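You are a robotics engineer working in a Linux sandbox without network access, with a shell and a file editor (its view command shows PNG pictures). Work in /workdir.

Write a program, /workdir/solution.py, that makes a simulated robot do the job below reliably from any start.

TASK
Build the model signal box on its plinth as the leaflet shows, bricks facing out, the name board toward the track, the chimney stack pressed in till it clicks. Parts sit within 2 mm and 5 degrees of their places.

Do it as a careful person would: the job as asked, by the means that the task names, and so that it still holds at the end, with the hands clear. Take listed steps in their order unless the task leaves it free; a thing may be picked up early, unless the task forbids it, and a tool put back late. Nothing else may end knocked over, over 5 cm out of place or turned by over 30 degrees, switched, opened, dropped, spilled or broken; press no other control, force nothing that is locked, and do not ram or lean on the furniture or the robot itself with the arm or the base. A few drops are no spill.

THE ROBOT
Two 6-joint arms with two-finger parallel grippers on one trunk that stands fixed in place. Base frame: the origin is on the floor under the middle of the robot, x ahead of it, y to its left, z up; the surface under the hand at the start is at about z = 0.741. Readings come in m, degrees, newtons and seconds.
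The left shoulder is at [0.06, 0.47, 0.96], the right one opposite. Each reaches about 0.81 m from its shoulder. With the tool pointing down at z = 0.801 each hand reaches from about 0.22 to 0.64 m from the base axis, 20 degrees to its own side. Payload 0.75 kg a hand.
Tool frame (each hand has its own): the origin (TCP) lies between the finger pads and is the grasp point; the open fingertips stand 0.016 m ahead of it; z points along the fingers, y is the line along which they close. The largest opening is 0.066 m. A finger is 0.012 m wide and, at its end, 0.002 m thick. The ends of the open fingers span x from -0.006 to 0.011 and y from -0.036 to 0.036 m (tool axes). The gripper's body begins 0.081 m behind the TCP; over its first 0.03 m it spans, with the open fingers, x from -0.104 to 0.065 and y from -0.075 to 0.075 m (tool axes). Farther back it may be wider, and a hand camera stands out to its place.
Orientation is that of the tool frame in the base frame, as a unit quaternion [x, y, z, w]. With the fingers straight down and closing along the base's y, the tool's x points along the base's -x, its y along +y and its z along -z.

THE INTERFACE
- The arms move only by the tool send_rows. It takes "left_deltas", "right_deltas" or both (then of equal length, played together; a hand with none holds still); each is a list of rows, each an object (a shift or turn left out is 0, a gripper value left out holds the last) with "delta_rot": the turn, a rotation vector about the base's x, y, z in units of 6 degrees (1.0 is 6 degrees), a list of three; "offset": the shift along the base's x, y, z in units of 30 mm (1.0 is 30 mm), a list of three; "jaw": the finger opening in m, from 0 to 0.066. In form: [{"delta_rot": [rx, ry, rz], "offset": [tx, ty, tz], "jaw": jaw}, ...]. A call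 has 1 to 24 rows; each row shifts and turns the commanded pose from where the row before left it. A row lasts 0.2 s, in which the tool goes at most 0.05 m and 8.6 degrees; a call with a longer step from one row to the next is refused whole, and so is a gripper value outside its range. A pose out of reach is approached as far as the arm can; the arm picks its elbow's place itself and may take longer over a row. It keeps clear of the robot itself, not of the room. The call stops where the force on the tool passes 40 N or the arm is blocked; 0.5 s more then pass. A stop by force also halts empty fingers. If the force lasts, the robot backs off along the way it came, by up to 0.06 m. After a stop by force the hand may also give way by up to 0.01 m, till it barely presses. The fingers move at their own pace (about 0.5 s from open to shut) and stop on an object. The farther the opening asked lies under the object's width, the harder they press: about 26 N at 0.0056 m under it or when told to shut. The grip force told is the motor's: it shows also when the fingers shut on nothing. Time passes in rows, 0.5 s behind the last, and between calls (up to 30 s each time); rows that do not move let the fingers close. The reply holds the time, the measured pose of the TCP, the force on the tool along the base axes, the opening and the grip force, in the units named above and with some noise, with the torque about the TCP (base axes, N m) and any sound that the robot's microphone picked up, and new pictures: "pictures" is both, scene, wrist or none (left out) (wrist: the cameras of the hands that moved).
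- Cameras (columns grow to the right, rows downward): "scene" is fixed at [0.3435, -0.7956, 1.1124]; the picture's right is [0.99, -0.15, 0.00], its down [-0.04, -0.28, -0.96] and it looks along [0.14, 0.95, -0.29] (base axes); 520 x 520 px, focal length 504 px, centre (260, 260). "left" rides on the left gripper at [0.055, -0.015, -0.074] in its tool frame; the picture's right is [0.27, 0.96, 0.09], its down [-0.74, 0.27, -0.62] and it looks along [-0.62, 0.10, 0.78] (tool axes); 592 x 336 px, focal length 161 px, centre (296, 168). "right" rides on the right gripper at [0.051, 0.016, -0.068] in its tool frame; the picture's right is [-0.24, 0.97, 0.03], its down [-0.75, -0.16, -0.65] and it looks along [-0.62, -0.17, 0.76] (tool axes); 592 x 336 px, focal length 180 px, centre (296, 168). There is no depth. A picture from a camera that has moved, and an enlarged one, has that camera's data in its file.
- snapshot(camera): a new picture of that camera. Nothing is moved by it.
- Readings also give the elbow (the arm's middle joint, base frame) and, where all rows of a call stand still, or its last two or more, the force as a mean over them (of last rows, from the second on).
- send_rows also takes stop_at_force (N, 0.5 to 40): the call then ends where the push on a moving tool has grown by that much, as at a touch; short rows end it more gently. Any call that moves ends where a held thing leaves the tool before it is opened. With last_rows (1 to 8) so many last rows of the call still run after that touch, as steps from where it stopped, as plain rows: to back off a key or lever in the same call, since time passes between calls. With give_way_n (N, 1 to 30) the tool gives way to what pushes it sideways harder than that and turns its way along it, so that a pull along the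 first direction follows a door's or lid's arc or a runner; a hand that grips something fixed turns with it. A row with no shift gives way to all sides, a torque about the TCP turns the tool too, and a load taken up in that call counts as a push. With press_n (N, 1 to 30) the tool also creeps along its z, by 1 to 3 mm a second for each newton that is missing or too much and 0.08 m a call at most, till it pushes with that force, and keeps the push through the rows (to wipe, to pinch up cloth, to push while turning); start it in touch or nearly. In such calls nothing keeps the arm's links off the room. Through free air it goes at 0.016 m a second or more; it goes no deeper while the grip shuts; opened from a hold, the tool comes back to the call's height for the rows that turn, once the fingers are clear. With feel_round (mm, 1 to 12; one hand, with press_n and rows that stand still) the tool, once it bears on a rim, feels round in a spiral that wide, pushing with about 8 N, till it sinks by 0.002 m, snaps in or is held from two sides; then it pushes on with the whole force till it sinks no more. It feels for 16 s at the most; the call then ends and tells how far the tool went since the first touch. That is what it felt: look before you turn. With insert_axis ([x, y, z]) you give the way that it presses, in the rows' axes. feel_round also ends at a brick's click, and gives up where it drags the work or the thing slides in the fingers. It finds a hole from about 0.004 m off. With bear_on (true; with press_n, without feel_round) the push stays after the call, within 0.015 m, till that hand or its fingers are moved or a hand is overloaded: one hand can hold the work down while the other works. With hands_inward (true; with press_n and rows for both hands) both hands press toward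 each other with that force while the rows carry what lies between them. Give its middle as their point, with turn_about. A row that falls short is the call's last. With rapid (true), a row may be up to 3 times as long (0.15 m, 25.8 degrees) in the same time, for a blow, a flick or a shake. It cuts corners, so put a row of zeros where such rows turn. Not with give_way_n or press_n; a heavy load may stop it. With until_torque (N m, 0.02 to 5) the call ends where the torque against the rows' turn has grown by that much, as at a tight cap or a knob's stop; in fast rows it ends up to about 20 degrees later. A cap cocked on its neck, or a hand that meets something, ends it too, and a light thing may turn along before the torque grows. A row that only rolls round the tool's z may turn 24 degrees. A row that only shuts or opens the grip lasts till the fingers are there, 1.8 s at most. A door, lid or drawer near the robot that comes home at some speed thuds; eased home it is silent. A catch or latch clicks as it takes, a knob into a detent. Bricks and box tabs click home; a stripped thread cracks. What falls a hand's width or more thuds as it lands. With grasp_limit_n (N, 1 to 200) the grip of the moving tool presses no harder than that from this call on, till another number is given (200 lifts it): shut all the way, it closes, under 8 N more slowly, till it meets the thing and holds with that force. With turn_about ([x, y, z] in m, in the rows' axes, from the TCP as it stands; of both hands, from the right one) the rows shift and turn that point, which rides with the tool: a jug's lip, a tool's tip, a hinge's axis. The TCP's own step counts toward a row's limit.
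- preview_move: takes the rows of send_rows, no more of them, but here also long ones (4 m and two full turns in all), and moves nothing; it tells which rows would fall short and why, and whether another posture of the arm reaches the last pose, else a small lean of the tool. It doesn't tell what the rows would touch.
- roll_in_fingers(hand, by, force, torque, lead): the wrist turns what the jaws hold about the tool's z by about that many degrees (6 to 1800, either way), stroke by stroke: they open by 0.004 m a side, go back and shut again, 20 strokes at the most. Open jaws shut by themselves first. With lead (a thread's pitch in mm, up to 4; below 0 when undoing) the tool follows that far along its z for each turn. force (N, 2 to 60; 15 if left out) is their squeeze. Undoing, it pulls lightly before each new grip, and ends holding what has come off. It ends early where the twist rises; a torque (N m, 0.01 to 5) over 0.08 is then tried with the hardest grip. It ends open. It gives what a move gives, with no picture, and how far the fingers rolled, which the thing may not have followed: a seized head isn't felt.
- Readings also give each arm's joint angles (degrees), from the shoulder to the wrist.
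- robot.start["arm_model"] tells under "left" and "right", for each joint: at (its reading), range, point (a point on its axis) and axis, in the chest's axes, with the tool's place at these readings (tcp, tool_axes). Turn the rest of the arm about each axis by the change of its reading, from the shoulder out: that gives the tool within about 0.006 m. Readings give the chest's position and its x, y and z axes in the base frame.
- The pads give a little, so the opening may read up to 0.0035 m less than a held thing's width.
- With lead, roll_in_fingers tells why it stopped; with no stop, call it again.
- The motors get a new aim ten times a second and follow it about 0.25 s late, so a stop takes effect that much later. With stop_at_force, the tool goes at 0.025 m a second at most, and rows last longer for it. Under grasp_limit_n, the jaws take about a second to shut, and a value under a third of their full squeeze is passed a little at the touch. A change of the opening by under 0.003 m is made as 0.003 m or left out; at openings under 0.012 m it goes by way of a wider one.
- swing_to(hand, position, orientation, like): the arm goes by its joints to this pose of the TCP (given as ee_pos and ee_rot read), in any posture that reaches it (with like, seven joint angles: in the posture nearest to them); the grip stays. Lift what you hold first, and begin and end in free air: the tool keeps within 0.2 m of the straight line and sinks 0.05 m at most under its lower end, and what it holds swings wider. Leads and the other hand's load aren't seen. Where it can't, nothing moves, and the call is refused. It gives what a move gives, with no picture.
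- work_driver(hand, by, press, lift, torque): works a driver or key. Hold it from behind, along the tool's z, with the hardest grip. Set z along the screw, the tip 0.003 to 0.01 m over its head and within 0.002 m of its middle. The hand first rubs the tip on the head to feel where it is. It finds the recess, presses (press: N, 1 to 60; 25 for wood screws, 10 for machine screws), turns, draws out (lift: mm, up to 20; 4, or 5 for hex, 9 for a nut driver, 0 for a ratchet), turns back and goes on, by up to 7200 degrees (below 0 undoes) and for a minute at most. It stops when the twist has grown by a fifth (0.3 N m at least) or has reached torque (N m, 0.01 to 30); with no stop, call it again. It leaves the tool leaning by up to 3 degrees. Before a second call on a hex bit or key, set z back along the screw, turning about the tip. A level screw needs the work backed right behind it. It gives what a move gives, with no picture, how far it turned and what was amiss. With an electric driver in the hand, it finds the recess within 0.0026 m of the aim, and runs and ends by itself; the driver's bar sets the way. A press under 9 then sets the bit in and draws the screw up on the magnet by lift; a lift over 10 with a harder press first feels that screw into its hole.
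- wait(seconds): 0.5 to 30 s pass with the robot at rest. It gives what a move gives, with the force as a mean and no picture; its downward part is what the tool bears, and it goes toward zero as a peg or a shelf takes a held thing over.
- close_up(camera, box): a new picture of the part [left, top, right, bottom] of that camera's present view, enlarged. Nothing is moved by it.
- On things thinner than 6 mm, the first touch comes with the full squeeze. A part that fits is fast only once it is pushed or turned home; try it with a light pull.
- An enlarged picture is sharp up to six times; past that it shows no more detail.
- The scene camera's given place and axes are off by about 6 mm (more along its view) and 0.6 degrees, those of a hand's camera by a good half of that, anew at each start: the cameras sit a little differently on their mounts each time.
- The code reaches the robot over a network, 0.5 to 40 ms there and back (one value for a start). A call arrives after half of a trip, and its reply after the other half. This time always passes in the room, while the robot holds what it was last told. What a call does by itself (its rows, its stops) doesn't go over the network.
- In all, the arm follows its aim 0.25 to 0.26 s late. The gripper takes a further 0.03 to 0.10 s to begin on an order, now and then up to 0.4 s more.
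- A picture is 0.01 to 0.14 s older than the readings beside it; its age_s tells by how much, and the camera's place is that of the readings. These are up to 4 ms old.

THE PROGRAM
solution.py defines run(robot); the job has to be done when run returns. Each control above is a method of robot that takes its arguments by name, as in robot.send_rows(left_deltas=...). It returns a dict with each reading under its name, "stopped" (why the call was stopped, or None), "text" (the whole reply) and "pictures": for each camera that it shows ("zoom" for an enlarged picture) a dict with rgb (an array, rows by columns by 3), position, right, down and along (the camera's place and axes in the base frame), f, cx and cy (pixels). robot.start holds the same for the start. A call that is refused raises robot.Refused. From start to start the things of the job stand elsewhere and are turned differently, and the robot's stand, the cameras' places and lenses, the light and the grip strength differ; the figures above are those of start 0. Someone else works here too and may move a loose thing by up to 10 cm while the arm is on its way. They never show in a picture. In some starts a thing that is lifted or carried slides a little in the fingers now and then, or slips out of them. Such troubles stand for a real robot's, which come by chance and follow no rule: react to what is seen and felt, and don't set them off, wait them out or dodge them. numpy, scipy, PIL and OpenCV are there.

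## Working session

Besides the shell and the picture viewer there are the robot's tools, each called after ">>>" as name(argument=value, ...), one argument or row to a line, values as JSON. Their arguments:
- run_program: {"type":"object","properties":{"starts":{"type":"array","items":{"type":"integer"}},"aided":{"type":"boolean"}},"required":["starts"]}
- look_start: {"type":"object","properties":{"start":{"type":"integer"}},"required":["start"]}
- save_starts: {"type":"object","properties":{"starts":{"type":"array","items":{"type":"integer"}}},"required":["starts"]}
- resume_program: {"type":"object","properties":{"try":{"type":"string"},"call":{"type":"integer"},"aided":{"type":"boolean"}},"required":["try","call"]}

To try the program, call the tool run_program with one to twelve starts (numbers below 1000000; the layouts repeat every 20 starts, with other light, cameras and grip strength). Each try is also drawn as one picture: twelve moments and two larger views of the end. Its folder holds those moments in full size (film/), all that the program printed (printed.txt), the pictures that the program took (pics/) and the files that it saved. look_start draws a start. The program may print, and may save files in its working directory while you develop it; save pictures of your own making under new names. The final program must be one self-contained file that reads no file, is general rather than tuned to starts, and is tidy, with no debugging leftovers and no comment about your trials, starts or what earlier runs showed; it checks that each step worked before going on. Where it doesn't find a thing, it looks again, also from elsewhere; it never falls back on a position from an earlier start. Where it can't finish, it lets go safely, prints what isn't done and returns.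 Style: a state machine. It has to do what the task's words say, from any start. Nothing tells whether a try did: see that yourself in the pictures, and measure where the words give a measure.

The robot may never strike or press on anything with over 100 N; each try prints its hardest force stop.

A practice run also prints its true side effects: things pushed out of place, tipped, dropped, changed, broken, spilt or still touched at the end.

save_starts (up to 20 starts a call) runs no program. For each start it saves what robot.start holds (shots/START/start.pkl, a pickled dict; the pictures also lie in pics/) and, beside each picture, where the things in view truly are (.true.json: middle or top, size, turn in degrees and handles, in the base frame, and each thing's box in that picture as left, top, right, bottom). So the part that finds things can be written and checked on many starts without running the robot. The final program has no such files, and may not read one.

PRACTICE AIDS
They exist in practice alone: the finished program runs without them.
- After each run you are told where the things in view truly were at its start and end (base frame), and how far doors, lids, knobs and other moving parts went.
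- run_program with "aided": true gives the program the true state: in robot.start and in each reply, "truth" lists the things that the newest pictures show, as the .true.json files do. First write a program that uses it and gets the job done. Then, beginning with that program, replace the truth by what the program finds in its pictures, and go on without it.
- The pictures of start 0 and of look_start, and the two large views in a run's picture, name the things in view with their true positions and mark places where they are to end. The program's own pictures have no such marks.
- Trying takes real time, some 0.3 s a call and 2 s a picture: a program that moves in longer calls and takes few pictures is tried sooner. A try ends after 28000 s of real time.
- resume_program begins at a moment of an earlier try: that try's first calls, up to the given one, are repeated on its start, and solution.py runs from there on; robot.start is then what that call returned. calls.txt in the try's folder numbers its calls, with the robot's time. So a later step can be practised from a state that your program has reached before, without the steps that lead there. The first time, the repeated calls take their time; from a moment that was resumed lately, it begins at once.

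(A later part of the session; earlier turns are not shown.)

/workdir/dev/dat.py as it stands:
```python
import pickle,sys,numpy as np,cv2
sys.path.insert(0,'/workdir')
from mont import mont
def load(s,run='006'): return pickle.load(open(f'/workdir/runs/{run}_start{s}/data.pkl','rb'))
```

View /tmp/a.png

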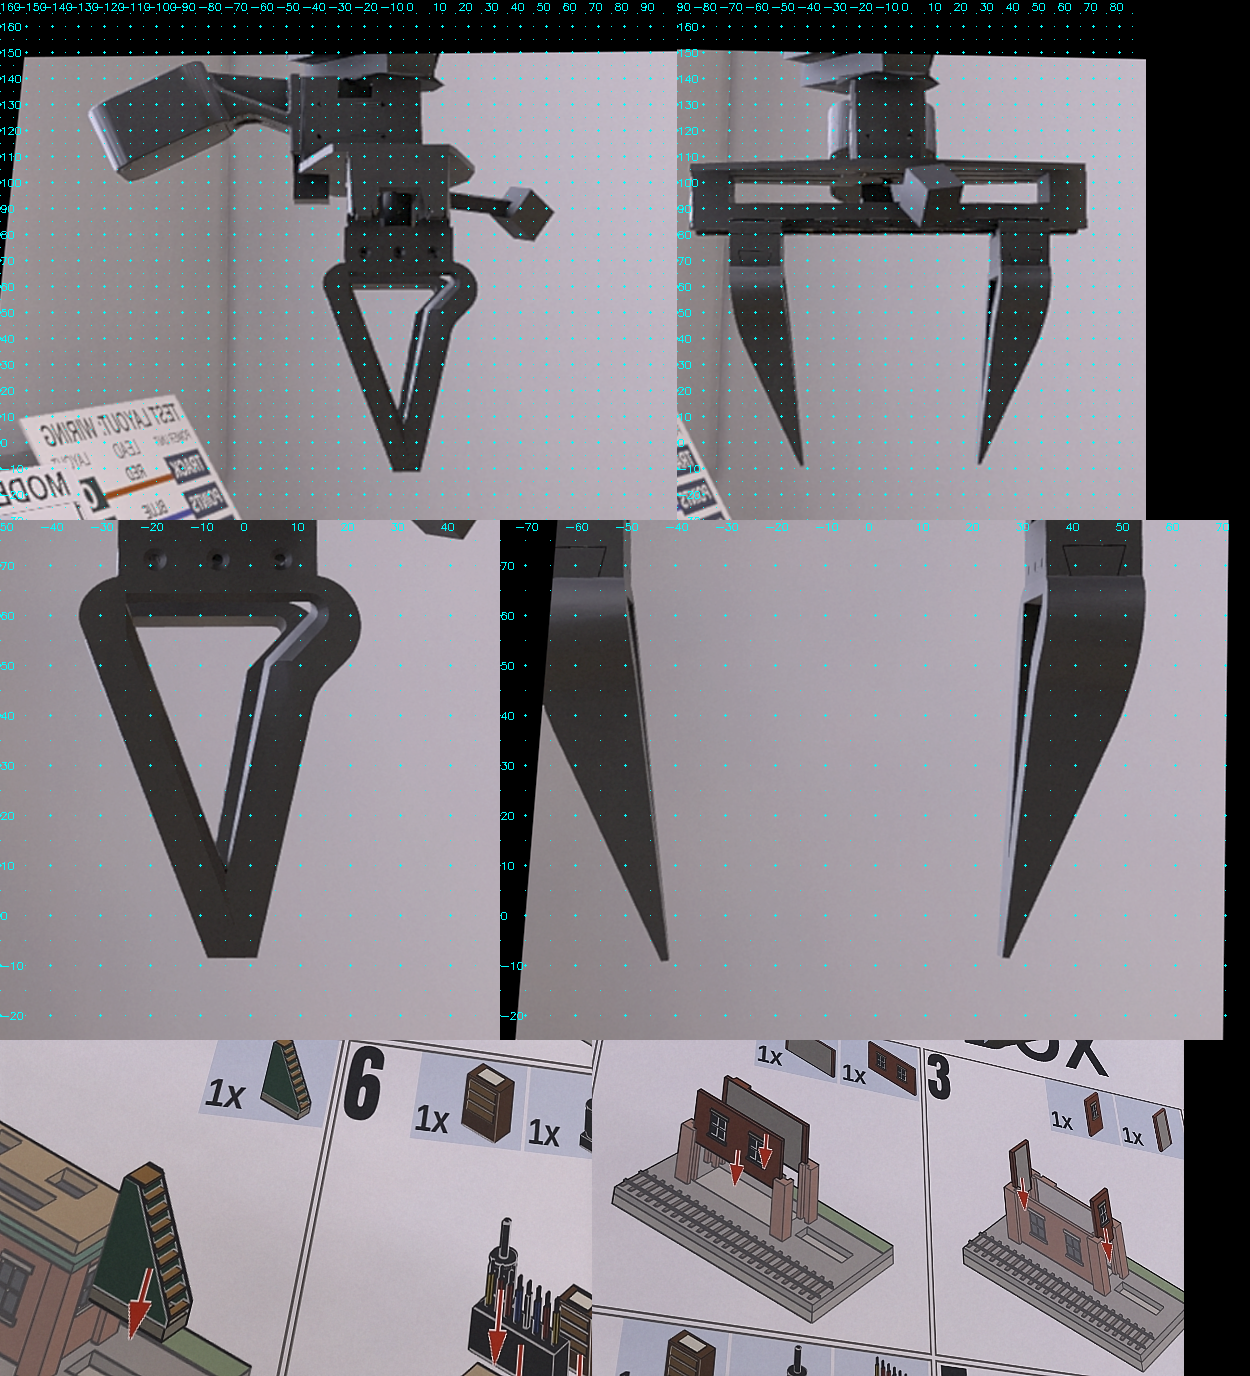

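```bash
cd /workdir && ls -la . src dev runs && cat src/10_geometry.py
```

```text
.:
total 48
drwxr-xr-x  8 agent agent 4096 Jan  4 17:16 .
drwxr-xr-x 22 root  root  4096 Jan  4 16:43 ..
drwxr-xr-x  2 agent agent 4096 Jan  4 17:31 dev
-rw-r--r--  1 agent agent  583 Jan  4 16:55 mont.py
drwxr-xr-x  2 agent agent 4096 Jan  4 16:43 pics
drwxr-xr-x 16 agent agent 4096 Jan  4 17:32 runs
drwxr-xr-x 22 agent agent 4096 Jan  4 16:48 shots
-rw-r--r--  1 agent agent 3758 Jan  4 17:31 solution.py
drwxr-xr-x  2 agent agent 4096 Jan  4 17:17 src
drwxr-xr-x  3 agent agent 4096 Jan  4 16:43 start0
-rw-r--r--  1 agent agent  466 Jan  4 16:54 tab.py

dev:
total 188
drwxr-xr-x 2 agent agent   4096 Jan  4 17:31 .
drwxr-xr-x 8 agent agent   4096 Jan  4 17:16 ..
-rw-r--r-- 1 agent agent   2689 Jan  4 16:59 base0.py
-rw-r--r-- 1 agent agent 125213 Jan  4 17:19 cal.pkl
-rw-r--r-- 1 agent agent   2271 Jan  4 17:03 collect1.py
-rw-r--r-- 1 agent agent   1905 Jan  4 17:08 collect2.py
-rw-r--r-- 1 agent agent    181 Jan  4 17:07 dat.py
-rw-r--r-- 1 agent agent    814 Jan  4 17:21 fric.py
-rw-r--r-- 1 agent agent   1069 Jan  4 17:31 grip.py
-rw-r--r-- 1 agent agent    648 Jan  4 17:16 t1.py
-rw-r--r-- 1 agent agent   2089 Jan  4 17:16 t2.py
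-rw-r--r-- 1 agent agent   3709 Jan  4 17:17 t3.py
-rw-r--r-- 1 agent agent    731 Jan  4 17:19 t4.py
-rw-r--r-- 1 agent agent   2538 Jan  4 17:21 t5.py
-rw-r--r-- 1 agent agent   1129 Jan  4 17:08 truth.py
-rw-r--r-- 1 agent agent   5749 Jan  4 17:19 v0.py

runs:
total 64
drwxr-xr-x 16 agent agent 4096 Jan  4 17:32 .
drwxr-xr-x  8 agent agent 4096 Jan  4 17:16 ..
drwxr-xr-x  3 agent agent 4096 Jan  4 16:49 002_start1
drwxr-xr-x  4 agent agent 4096 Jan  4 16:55 003_start0
drwxr-xr-x  4 agent agent 4096 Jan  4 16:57 004_start0
drwxr-xr-x  4 agent agent 4096 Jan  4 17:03 005_start0
drwxr-xr-x  4 agent agent 4096 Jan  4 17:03 005_start7
drwxr-xr-x  4 agent agent 4096 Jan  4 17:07 006_start0
drwxr-xr-x  4 agent agent 4096 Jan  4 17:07 006_start13
drwxr-xr-x  4 agent agent 4096 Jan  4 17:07 006_start18
drwxr-xr-x  4 agent agent 4096 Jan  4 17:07 006_start7
drwxr-xr-x  4 agent agent 4096 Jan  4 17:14 007_start1
drwxr-xr-x  4 agent agent 4096 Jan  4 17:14 007_start12
drwxr-xr-x  4 agent agent 4096 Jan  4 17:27 008_start0
drwxr-xr-x  4 agent agent 4096 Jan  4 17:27 008_start18
drwxr-xr-x  4 agent agent 4096 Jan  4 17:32 009_start0

src:
total 28
drwxr-xr-x 2 agent agent 4096 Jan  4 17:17 .
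drwxr-xr-x 8 agent agent 4096 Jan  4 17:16 ..
-rw-r--r-- 1 agent agent 9025 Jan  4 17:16 10_geometry.py
-rw-r--r-- 1 agent agent 5652 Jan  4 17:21 20_kit.py


# ---------------------------------------------------------------------------------------------
# Rigid motions
# ---------------------------------------------------------------------------------------------

X, Y, Z = np.eye(3)


def unit(v):
    v = np.asarray(v, float)
    return v / np.maximum(np.linalg.norm(v, axis=-1, keepdims=True), 1e-12)


def rot(vector):
    return cv2.Rodrigues(np.asarray(vector, float))[0]


def rotvec(R):
    return Rotation.from_matrix(R).as_rotvec()


def pose(R=np.eye(3), p=(0, 0, 0)):
    T = np.eye(4)
    T[:3, :3], T[:3, 3] = R, p
    return T


def shift(p):
    return pose(p=p)


def turn(axis, degrees):
    return pose(rot(np.asarray(axis) * np.radians(degrees)))


def inv(T):
    return pose(T[:3, :3].T, -T[:3, :3].T @ T[:3, 3])


def apply(T, points):
    return np.asarray(points, float) @ T[:3, :3].T + T[:3, 3]


def twist(T):
    """A small motion as shift and rotation vector."""
    return np.r_[T[:3, 3], rotvec(T[:3, :3])]


def untwist(v):
    return pose(rot(v[3:]), v[:3])


def angle(A, B):
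    """The turn between two poses, in degrees."""
    return np.degrees(np.arccos(np.clip((np.sum(A[:3, :3] * B[:3, :3]) - 1) / 2, -1, 1)))


def apart(A, B):
    return np.linalg.norm(A[:3, 3] - B[:3, 3])


def about(point, R):
    return pose(R, point - R @ point)


# ---------------------------------------------------------------------------------------------
# Shapes made of convex solids
# ---------------------------------------------------------------------------------------------

class Solid:
    """The hull of some corners. Trim shows in pictures, but neither hides nor hits anything."""

    def __init__(self, corners, material, trim=False):
        self.corners = np.array(corners, float)
        self.material = MATERIALS.index(material)
        planes = ConvexHull(self.corners).equations
        self.planes = planes[np.unique(planes.round(5) + 0.0, axis=0, return_index=True)[1]]
        self.on = np.abs(self.planes[:, :3] @ self.corners.T + self.planes[:, 3:]) < 1e-4
        self.paint = np.ptp(self.corners, axis=0).min() < 0.35
        self.trim = trim or self.paint

    def edges(self):
        for i, j in itertools.combinations(range(len(self.planes)), 2):
            shared = self.corners[self.on[i] & self.on[j]]
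            if len(shared) == 2:
                yield shared[0], shared[1], self.planes[i, :3], self.planes[j, :3]


def box(xs, ys, zs, material, trim=False):
    """A block; a single number stands for a span from minus to plus that much."""
    spans = [(-s, s) if np.isscalar(s) else s for s in (xs, ys, zs)]
    return Solid(list(itertools.product(*spans)), material, trim)


def drum(radius, zs, material, at=(0, 0), trim=False):
    ring = np.arange(16) * np.pi / 8
    return Solid([(at[0] + radius * np.cos(a), at[1] + radius * np.sin(a), z)
                  for a in ring for z in zs], material, trim)


def holed(xs, ys, zs, holes, material):
    """A slab with rectangular holes (xs, ys), cut into blocks."""
    cuts = sorted({*xs, *(x for hole in holes for x in hole[0])})
    blocks = []
    for strip in zip(cuts, cuts[1:]):
        stops = sorted([*ys, *(y for hx, hy in holes if hx[0] < np.mean(strip) < hx[1] for y in hy)])
        blocks += [box(strip, span, zs, material) for span in zip(stops[::2], stops[1::2])]
    return blocks


class Shape:
    """A union of solids, with the edges and surface points that can show in a picture."""

    def __init__(self, solids, scale=1.0, spacing=2.0):
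        self.solids = solids
        runs = [run for solid in solids for edge in solid.edges() for run in self._runs(solid, *edge)]
        self.ends, self.inward, self.normals, self.sides = (np.array(c) for c in zip(*runs))
        self.points, self.facing, self.materials = (
            np.concatenate(c) for c in zip(*(self._surface(s, spacing) for s in solids)))
        bulk = [s for s in solids if not s.trim]
        self.hulls = [s.planes * [1, 1, 1, scale] for s in bulk]
        self.bounds = np.array([(s.corners.min(0), s.corners.max(0)) for s in bulk]) * scale
        corners = np.concatenate([s.corners for s in bulk]) * scale
        self.corners = corners[ConvexHull(corners).vertices]
        self.ends, self.points = self.ends * scale, self.points * scale
        self.low, self.high = corners.min(0), corners.max(0)
        self.middle = (self.low + self.high) / 2
        self.radius = np.linalg.norm(self.high - self.low) / 2

    def _material_at(self, points, paint):
        found = np.full(len(points), -1)
        low, high = points.min(0), points.max(0)
        for s in self.solids:
            if (paint or not s.paint) and (s.corners.min(0) < high).all() and (s.corners.max(0) > low).all():
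                found[(points @ s.planes[:, :3].T + s.planes[:, 3]).max(1) < 0] = s.material
        return found

    def _runs(self, solid, a, b, n1, n2):
        """The stretches of a solid's edge that are edges of the union too. Each comes with the
        direction, normal and material of the face on either side."""
        length = np.linalg.norm(b - a)
        if length < 0.6:
            return
        count = int(min(length * 2, 200)) + 1
        p = a + np.outer((np.arange(count) + 0.5) / count, b - a)
        d1, d2 = unit(n1 * (n1 @ n2) - n2), unit(n2 * (n1 @ n2) - n1)
        if solid.paint:
            if abs(n2[np.ptp(solid.corners, axis=0).argmin()]) > 0.9:
                n1, d1 = n2, d2
            probes = [p + 0.1 * d1 + 0.1 * n1, p - 0.1 * d1 - 0.4 * n1]
        else:
            probes = [p + 0.1 * (u * d + v * n) for d, n in ((d1, n1), (d2, n2))
                      for u, v in ((1, 1), (-1, 1), (-1, -1))]
        kinds = zip(*(self._material_at(q, False) for q in probes))
        own, done = solid.material, 0
        for kind, group in itertools.groupby(kinds):
            ends = a + np.outer(np.array([done, done := done + len(list(group))]) / count, b - a)
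            if solid.paint:
                if kind[0] < 0 <= kind[1]:
                    yield ends, (d1, -d1), (n1, n1), (own, kind[1])
            elif kind[0] < 0 and kind[3] < 0:
                yield ends, (d1, d2), (n1, n2), (own, own)
            elif kind[0] < 0 or kind[3] < 0:
                d, n, above, beyond = (d1, n1, *kind[1:3]) if kind[0] < 0 else (d2, n2, *kind[4:])
                if above >= 0:
                    yield ends, (d, n), (n, d), (own, above)
                elif beyond > own:
                    yield ends, (d, -d), (n, n), (own, beyond)

    def _surface(self, solid, spacing):
        points, normals = [], []
        for plane, on in zip(solid.planes, solid.on):
            face = solid.corners[on]
            u = unit(min(face[1:] - face[0], key=np.linalg.norm))
            axes = np.array([u, np.cross(plane[:3], u)])
            flat = (face - face[0]) @ axes.T
            count = int(np.prod(np.ptp(flat, axis=0)) / spacing ** 2 + 0.5)
            spread = (0.5 + np.outer(np.arange(count), [0.7548777, 0.5698403])) % 1
            points.append(face[0] + (flat.min(0) + spread * np.ptp(flat, axis=0)) @ axes)
            normals.append(np.tile(plane[:3], (count, 1)))
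        p, n = np.concatenate(points), np.concatenate(normals)
        keep = (p @ solid.planes[:, :3].T + solid.planes[:, 3]).max(1, initial=-1) < 1e-3
        if len(p):
            keep &= self._material_at(p + 0.02 * n, True) < 0
        return p[keep], n[keep], np.full(keep.sum(), solid.material)

    def hides(self, points, eye):
        """Whether the shape lies between each point and the eye."""
        hidden = np.zeros(len(points), bool)
        reach = np.linalg.norm(eye - points, axis=1)
        rays = (eye - points) / reach[:, None]
        to_middle = self.middle - points
        along = np.clip(np.sum(to_middle * rays, 1), 0, reach)
        near = np.flatnonzero(np.linalg.norm(to_middle - along[:, None] * rays, axis=1) < self.radius)
        if len(near):
            p, r, far = points[near].T, rays[near].T, reach[near]
            for planes in self.hulls:
                rate = planes[:, :3] @ r + 1e-12
                t = -(planes[:, :3] @ p + planes[:, 3:] + 0.03) / rate
                enter = np.where(rate < 0, t, 0).max(0)
                leave = np.where(rate > 0, t, far).min(0)
                hidden[near[leave > np.maximum(enter, 0) + 0.05]] = True
        return hidden

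    def distance(self, points):
        """About how far each point is from the shape; below zero inside it."""
        return np.min([(planes[:, :3] @ points.T + planes[:, 3:]).max(0) for planes in self.hulls], 0)


class Body:
    """A shape at a pose."""

    def __init__(self, shape, T):
        self.shape, self.T = shape, T

    @property
    def middle(self):
        return apply(self.T, self.shape.middle)

    def hides(self, points, eye):
        back = inv(self.T)
        return self.shape.hides(apply(back, points), apply(back, eye))

    def distance(self, points):
        return self.shape.distance(apply(inv(self.T), points))
```

```bash
cd /workdir && cat src/20_kit.py && cat dev/v0.py
```

```text
# ---------------------------------------------------------------------------------------------
# The kit at its full size. Each part has x along the track, y away from it and z up from its foot.
# ---------------------------------------------------------------------------------------------

BOX_X, BOX_Y, GROUND = -22, 13, 14     # middle of the building and top of the plinth
PIT = ((32.2, 78.8), (4.7, 21.3))
STOVE_SOCKET, DESK_SOCKET = ((-38.8, -25.2), (2.2, 15.8)), ((3.7, 24.3), (3.2, 15.8))
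LEVER_SOCKET = ((-29.3, 17.3), (-15.8, -3.2))
CHIMNEY_SOCKET = ((-38.25, -25.75), (3.75, 16.25))


def mirrored(span):
    return (-span[1], -span[0]), span


def board_solids():
    solids = [box(320, (-102, 188), (-11, 0), 'wood')]
    for x, y, half in ((-195, -32, 15), (-275, -32, 15), (-235, 48, 40), (-235, 118, 40)):
        solids += [box((x - half, x + half), np.add(y, rail), (0, 9), 'rack') for rail in mirrored((2, 8))]
    return solids


def plinth_solids():
    solids = [box(95, 57, (0, 8), 'stone'), *holed((-95, 95), (-57, 57), (8, GROUND), [PIT], 'ballast'),
              box(95, (42, 57), (GROUND, GROUND + 0.2), 'grass'),
              box((-63, 19), (-3, 29), (GROUND, GROUND + 0.1), 'concrete')]
    pier = (((41, 44.8), (12, 15.85)), ((41, 44.8), (20.15, 24)), ((44.8, 53), (15.85, 24)),
            ((49.15, 53), (12, 15.85)))
    solids += [box(np.add(BOX_X, x), np.add(BOX_Y, y), (GROUND, 62), 'brick')
               for xs, ys in pier for x in mirrored(xs) for y in mirrored(ys)]
    solids += [box((x - 1.55, x + 1.6), (-53, -23), (GROUND, 14.6), 'sleeper', True)
               for x in -93 + 8.25 * np.arange(23)]
    return solids + [box(95, (y - 0.6, y + 0.6), (14.6, 16.3), 'steel', True) for y in (-46.75, -29.25)]


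def window(x, z, half):
    panes = [box(np.add(x, xs), (-2.1, -2), np.add(z, zs), 'iron')
             for xs in mirrored((0.5, half - 1.2)) for zs in mirrored((0.5, half + 1))]
    stones = [box((x - half - 1.5, x + half + 1.5), (-2.7, -1.7), zs, 'stone', True)
              for zs in ((z - half - 4.5, z - half - 2.4), (z + half + 2, z + half + 5.4))]
    return [box((x - half, x + half), (-2, -1.7), (z - half - 2.4, z + half + 2), 'cream'),
            *panes, *stones]


def wall_solids(half, *fittings):
    return [box(half, 1.7, (0, 47.7), 'brick'), box(half - 4, (1.7, 1.8), (0, 47.7), 'plaster'), *fittings]


def floor_solids():
    sockets = [STOVE_SOCKET, DESK_SOCKET, LEVER_SOCKET]
    return [box(40.5, 15.5, (0, 6), 'shade'), box(53, 24, (6, 10), 'green'),
            *holed((-48.7, 48.7), (-19.7, 19.7), (10, 16), sockets, 'deck'),
            *(box(*socket, (10, 10.1), 'iron') for socket in sockets)]


def cabin_solids():
    solids = []
    for zs, material in (((0, 18), 'cream'), ((18, 20), 'green'), ((43, 50), 'cream')):
        solids += holed((-52, 52), (-23, 23), zs, [((-49, 49), (-20, 20))], material)
    for ys in mirrored((20, 23.02)):
        solids += [box((x - 1.4, x + 1.4), ys, (0, 49.8), 'green') for x in (-30, -10, 10, 30)]
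    for xs in mirrored((49, 52.02)):
        solids += [box(xs, ys, (0, 49.8), 'green') for ys in (1.5, *mirrored((20, 23.02)))]
    return solids + [box(32, (-24, -23), (6, 16), 'sign', True), box((52, 52.4), 8, (2, 42), 'green', True)]


def roof_solids():
    slopes = [(x, y, 10) for x in (-57, 57) for y in (-28, 28)] + [(-32, 0, 26), (32, 0, 26)]
    return [box(48, 19, (0, 6), 'shade'), box(57, 28, (6, 10), 'green'), Solid(slopes, 'slate'),
            box(33, 1.5, (25.2, 27.8), 'ridge'),
            *holed((-41.5, -22.5), (0.5, 19.5), (12, 33), [CHIMNEY_SOCKET], 'lead')]


def stair_solids():
    outline = ((-23, 6), (23, 6), (23, 10), (-13, 58), (-23, 58))
    solids = [box(23, 8, (0, 6), 'stone'), box((-23, -12), 6.5, (56.5, 58), 'tread')]
    solids += [Solid([(x, y, z) for x, z in outline for y in ys], 'green') for ys in mirrored((6.5, 8))]
    flight = ((22, 6), (22.9, 10), (-12.2, 56.8), (-17, 56.8))
    return solids + [Solid([(x, y, z) for x, z in flight for y in (-6.5, 6.5)], 'tread')]


def lever_solids():
    solids = [box(23, 6, (0, 17), 'iron')]
    colours = 'yellow red red blue iron blue red yellow'.split()
    for x, colour in zip(np.linspace(-19, 19, 8), colours):
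        solids += [box((x - 1, x + 1), 1.2, (17, 30), colour),
                   box((x - 0.7, x + 0.7), 0.7, (30, 35), 'steel')]
    return solids


def desk_solids():
    drawers = [box(8, ys, (z, z + 4.2), 'drawer') for ys in mirrored((6, 6.2)) for z in (9, 14, 19)]
    return [box(10, 6, (0, 25), 'walnut'), box(6, 4, (25, 25.3), 'paper'), *drawers]


def stove_solids():
    return [box(6.5, 6.5, (0, 7), 'iron'), drum(6.25, (7, 25), 'iron'), drum(2, (25, 40), 'iron')]


def chimney_solids():
    shaft = [(x * h, y * h, z) for x in (-1, 1) for y in (-1, 1) for h, z in ((5, 0), (6, 1), (6, 22.5))]
    return [Solid(shaft, 'stack'), box(7, 7, (22.5, 25), 'stone'), drum(2.6, (25, 33), 'pot')]


SOLIDS = {
    'board': board_solids,
    'plinth': plinth_solids,
    'flue wall': lambda: wall_solids(44.3, box((26, 42), (-6, -1.7), (12, 47.7), 'brick')),
    'two-window wall': lambda: wall_solids(44.3, *window(-20, 25.5, 8), *window(20, 25.5, 8)),
    'door wall': lambda: wall_solids(15.3, box(8, (-2, -1.7), (0, 36), 'green'),
                                     box(10, (-2.7, -1.7), (36, 40), 'stone', True)),
    'one-window wall': lambda: wall_solids(15.3, *window(0, 29.5, 6)),
    'floor': floor_solids,
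    'stairs': stair_solids,
    'desk': desk_solids,
    'stove': stove_solids,
    'lever frame': lever_solids,
    'cabin': cabin_solids,
    'roof': roof_solids,
    'chimney': chimney_solids,
}
import itertools,numpy as np,cv2,time
from scipy.spatial import ConvexHull
from scipy.spatial.transform import Rotation
from dat import *
np.set_printoptions(precision=2,suppress=True,linewidth=200)
MATERIALS='table wood rack ballast stone concrete grass sleeper steel brick plaster green deck iron cream sign slate ridge lead tread walnut drawer paper pot yellow red blue glass finger shade stack'.split()
exec(open('/workdir/src/10_geometry.py').read())
class View:
    def __init__(s,p):
        R=np.array([p['right'],p['down'],p['along']]).T;u,_,v=np.linalg.svd(R)
        s.T=pose(u@v,np.array(p['position'])*1000);s.T0=s.T.copy();s.f=p['f'];s.c=np.array([p['cx'],p['cy']])-0.5
        s.rgb=p['rgb'];s.img=np.log(cv2.GaussianBlur(s.rgb.astype(np.float32),(0,0),0.7)+25);s.size=np.array(s.rgb.shape[1::-1]);s.p=p
    def proj(s,P):
        q=apply(inv(s.T),P);return q[...,:2]/np.maximum(q[...,2:],1)*s.f+s.c
def segments(v,b,others=(),L=12):
    sh=b.shape;eye=apply(inv(b.T),v.T[:3,3])
    E=apply(b.T,sh.ends);uv=v.proj(E)
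    ln=np.linalg.norm(uv[:,1]-uv[:,0],axis=1);n=np.where(ln>2.5,np.clip(np.round(ln/L),1,150),0).astype(int)
    k=np.repeat(np.arange(len(n)),n);t=(np.arange(len(k))-np.repeat(np.cumsum(n)-n,n)+0.5)/n[k]
    Pm=sh.ends[k,0]+(sh.ends[k,1]-sh.ends[k,0])*t[:,None]
    fac=np.einsum('nkj,nj->nk',sh.normals[k],unit(eye-Pm))>0.0
    dot=np.sum(sh.normals[k,0]*sh.normals[k,1],1);smooth=(dot>0.9)&(dot<0.999)
    P=apply(b.T,Pm);u=v.proj(P)
    ok=fac.any(1)&~(smooth&fac.all(1))&(u>4).all(1)&(u<v.size-5).all(1)
    k,Pm,P,u,t=k[ok],Pm[ok],P[ok],u[ok],t[ok]
    ok=np.ones(len(k),bool)
    for o in (b,*others): ok&=~o.hides(P,v.T[:3,3])
    k,Pm,P,u,t=k[ok],Pm[ok],P[ok],u[ok],t[ok]
    tan=v.proj(P+(E[k,1]-E[k,0])/n[k,None]*0.01)-u;tan*=100
    nr=unit(tan)@np.array([[0,1],[-1,0]])
    return k,t,Pm,P,u,tan,nr
def profiles(v,u,tan,nr,R):
    o=np.arange(-R-2,R+3);a=np.linspace(-.4,.4,5)
    g=(u[:,None,None]+tan[:,None,None]*a[None,:,None,None]+nr[:,None,None]*o[None,None,:,None]).astype(np.float32)
    S=cv2.remap(np.exp(v.img),g.reshape(-1,len(o),2),None,cv2.INTER_LINEAR,borderMode=cv2.BORDER_REPLICATE).reshape(len(u),5,len(o),3).mean(1)
    return np.linalg.norm((S[:,2:]-S[:,:-2])/S.mean(1,keepdims=True),axis=2)
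def match(v,u,tan,nr,R):
    G=profiles(v,u,tan,nr,R);a,b,c=G[:,:-2],G[:,1:-1],G[:,2:]
    pk=(b>=a)&(b>c)&(b>0.05);off=np.arange(-R,R+1)+0.5*(a-c)/np.minimum(a-2*b+c,-1e-6)
    sc=np.where(pk,b/(b+0.2)*np.exp(-0.5*np.minimum((off/(R*0.6))**2,50)),0);j=sc.argmax(1);i=np.arange(len(u))
    return np.where(pk[i,j],off[i,j],0),np.where(pk[i,j],b[i,j]/(b[i,j]+0.15),0)
def coarse(v,b,R,rolls=(0,),blur=1.5,others=()):
    gx=cv2.Sobel(v.img,-1,1,0)/4;gy=cv2.Sobel(v.img,-1,0,1)/4
    xx,xy,yy=(gx*gx).sum(2),(gx*gy).sum(2),(gy*gy).sum(2);den=xx+yy+0.15**2
    A=[cv2.copyMakeBorder(cv2.GaussianBlur(m/den,(0,0),blur),R,R,R,R,cv2.BORDER_CONSTANT,value=0) for m in (xx-yy,2*xy)]
    k,t,Pm,P,u,tan,nr=segments(v,b,others,L=5);best=(-1e9,);c=v.proj(b.middle)
    if len(k)<5: return 0
    for r in rolls:
        M=rot([0,0,np.radians(r)])[:2,:2];uu=np.clip(np.round((u-c)@M.T+c),0,v.size-1).astype(int);n=nr@M.T
        S=np.zeros((2*R+1,2*R+1),np.float32)
        for (x,y),(a,d) in zip(uu,n): S+=A[0][y:y+2*R+1,x:x+2*R+1]*(a*a-d*d)+A[1][y:y+2*R+1,x:x+2*R+1]*(2*a*d)
        j=np.unravel_index(S.argmax(),S.shape)
        if S[j]>best[0]: best=(S[j],r,np.array(j[::-1])-R)
    r0=unit(np.r_[c-v.c,v.f]);r1=unit(np.r_[c+best[2]-v.c,v.f])
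    v.T=v.T@pose((rot(np.cross(r0,r1))@rot(r0*np.radians(best[1]))).T)
    return best[0]/len(k)
def lin(v,b,R,others=()):
    k,t,Pm,P,u,tan,nr=segments(v,b,others)
    if len(k)==0: return None
    off,w=match(v,u,tan,nr,R);q=apply(inv(v.T),P)
    g=np.c_[nr,-np.sum(nr*q[:,:2],1)/q[:,2]]*(v.f/q[:,2:])@v.T[:3,:3].T@b.T[:3,:3]
    return dict(k=k,t=t,Pm=Pm,g=g,J=np.c_[g,np.cross(Pm-b.shape.middle,g)],off=off,w=w*np.minimum(np.linalg.norm(tan,axis=1)/12,1),u=u)
def fit(v,b,Rs=(8,6,4,3,2,2),others=(),pr=(10,10,10,.08,.08,.08)):
    for R in Rs:
        m=lin(v,b,R,others);x=np.zeros(6)
        if m is None: return 0
        for it in range(5):
            r=m['off']-m['J']@x;w=m['w']/(1+(r/(R*0.25))**2)
            x=np.linalg.solve(m['J'].T*w@m['J']+np.diag(1/np.array(pr)**2)*R,m['J'].T@(w*m['off']))
        D=b.T@shift(b.shape.middle)@untwist(x)@shift(-b.shape.middle)@inv(b.T)
        v.T=inv(D)@v.T
    return np.mean((m['w']>0.1)&(abs(r)<1))
def draw(v,bs,sc=2,others=()):
    im=cv2.resize(v.rgb,None,fx=sc,fy=sc,interpolation=cv2.INTER_CUBIC)
    for b in bs:
        k,t,Pm,P,u,tan,nr=segments(v,b,[o for o in (*bs,*others) if o is not b],L=6)
        for p,d in zip(u,tan): cv2.line(im,tuple((((p-d*.25+.5)*sc-.5)*16).astype(int)),tuple((((p+d*.25+.5)*sc-.5)*16).astype(int)),(0,255,255),1,cv2.LINE_AA,4)
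    return im
def rectify(v,T,o,a,b,ra,rb,k=6):
    A,B=np.meshgrid(np.arange(ra[0],ra[1],1/k),np.arange(rb[1],rb[0],-1/k))
    P=np.array(o)+A[...,None]*a+B[...,None]*b
    im=cv2.remap(v.rgb,v.proj(apply(T,P)).astype(np.float32),None,cv2.INTER_CUBIC)
    im=(255*(im/255.)**0.75).astype(np.uint8)
    for x in range(int(np.ceil(ra[0]/5)*5),int(ra[1]),5):
        px=int((x-ra[0])*k)
        for y in range(int(np.ceil(rb[0]/5)*5),int(rb[1]),5): cv2.circle(im,(px,int((rb[1]-y)*k)),1 if x%10==0 and y%10==0 else 0,(0,255,255),-1)
        if x%10==0: cv2.putText(im,str(x),(px-10,10),0,0.35,(0,255,255))
    for y in range(int(np.ceil(rb[0]/10)*10),int(rb[1]),10): cv2.putText(im,str(y),(0,int((rb[1]-y)*k)+4),0,0.35,(0,255,255))
    return im
def tpose(t): return pose(rot([0,0,np.radians(t['yaw'])]),[t['centre'][0]*1000,t['centre'][1]*1000,t['foot_top_z'][0]*1000])
def scale(tr): return tr['signal box kit board']['size'][0]/0.64
```

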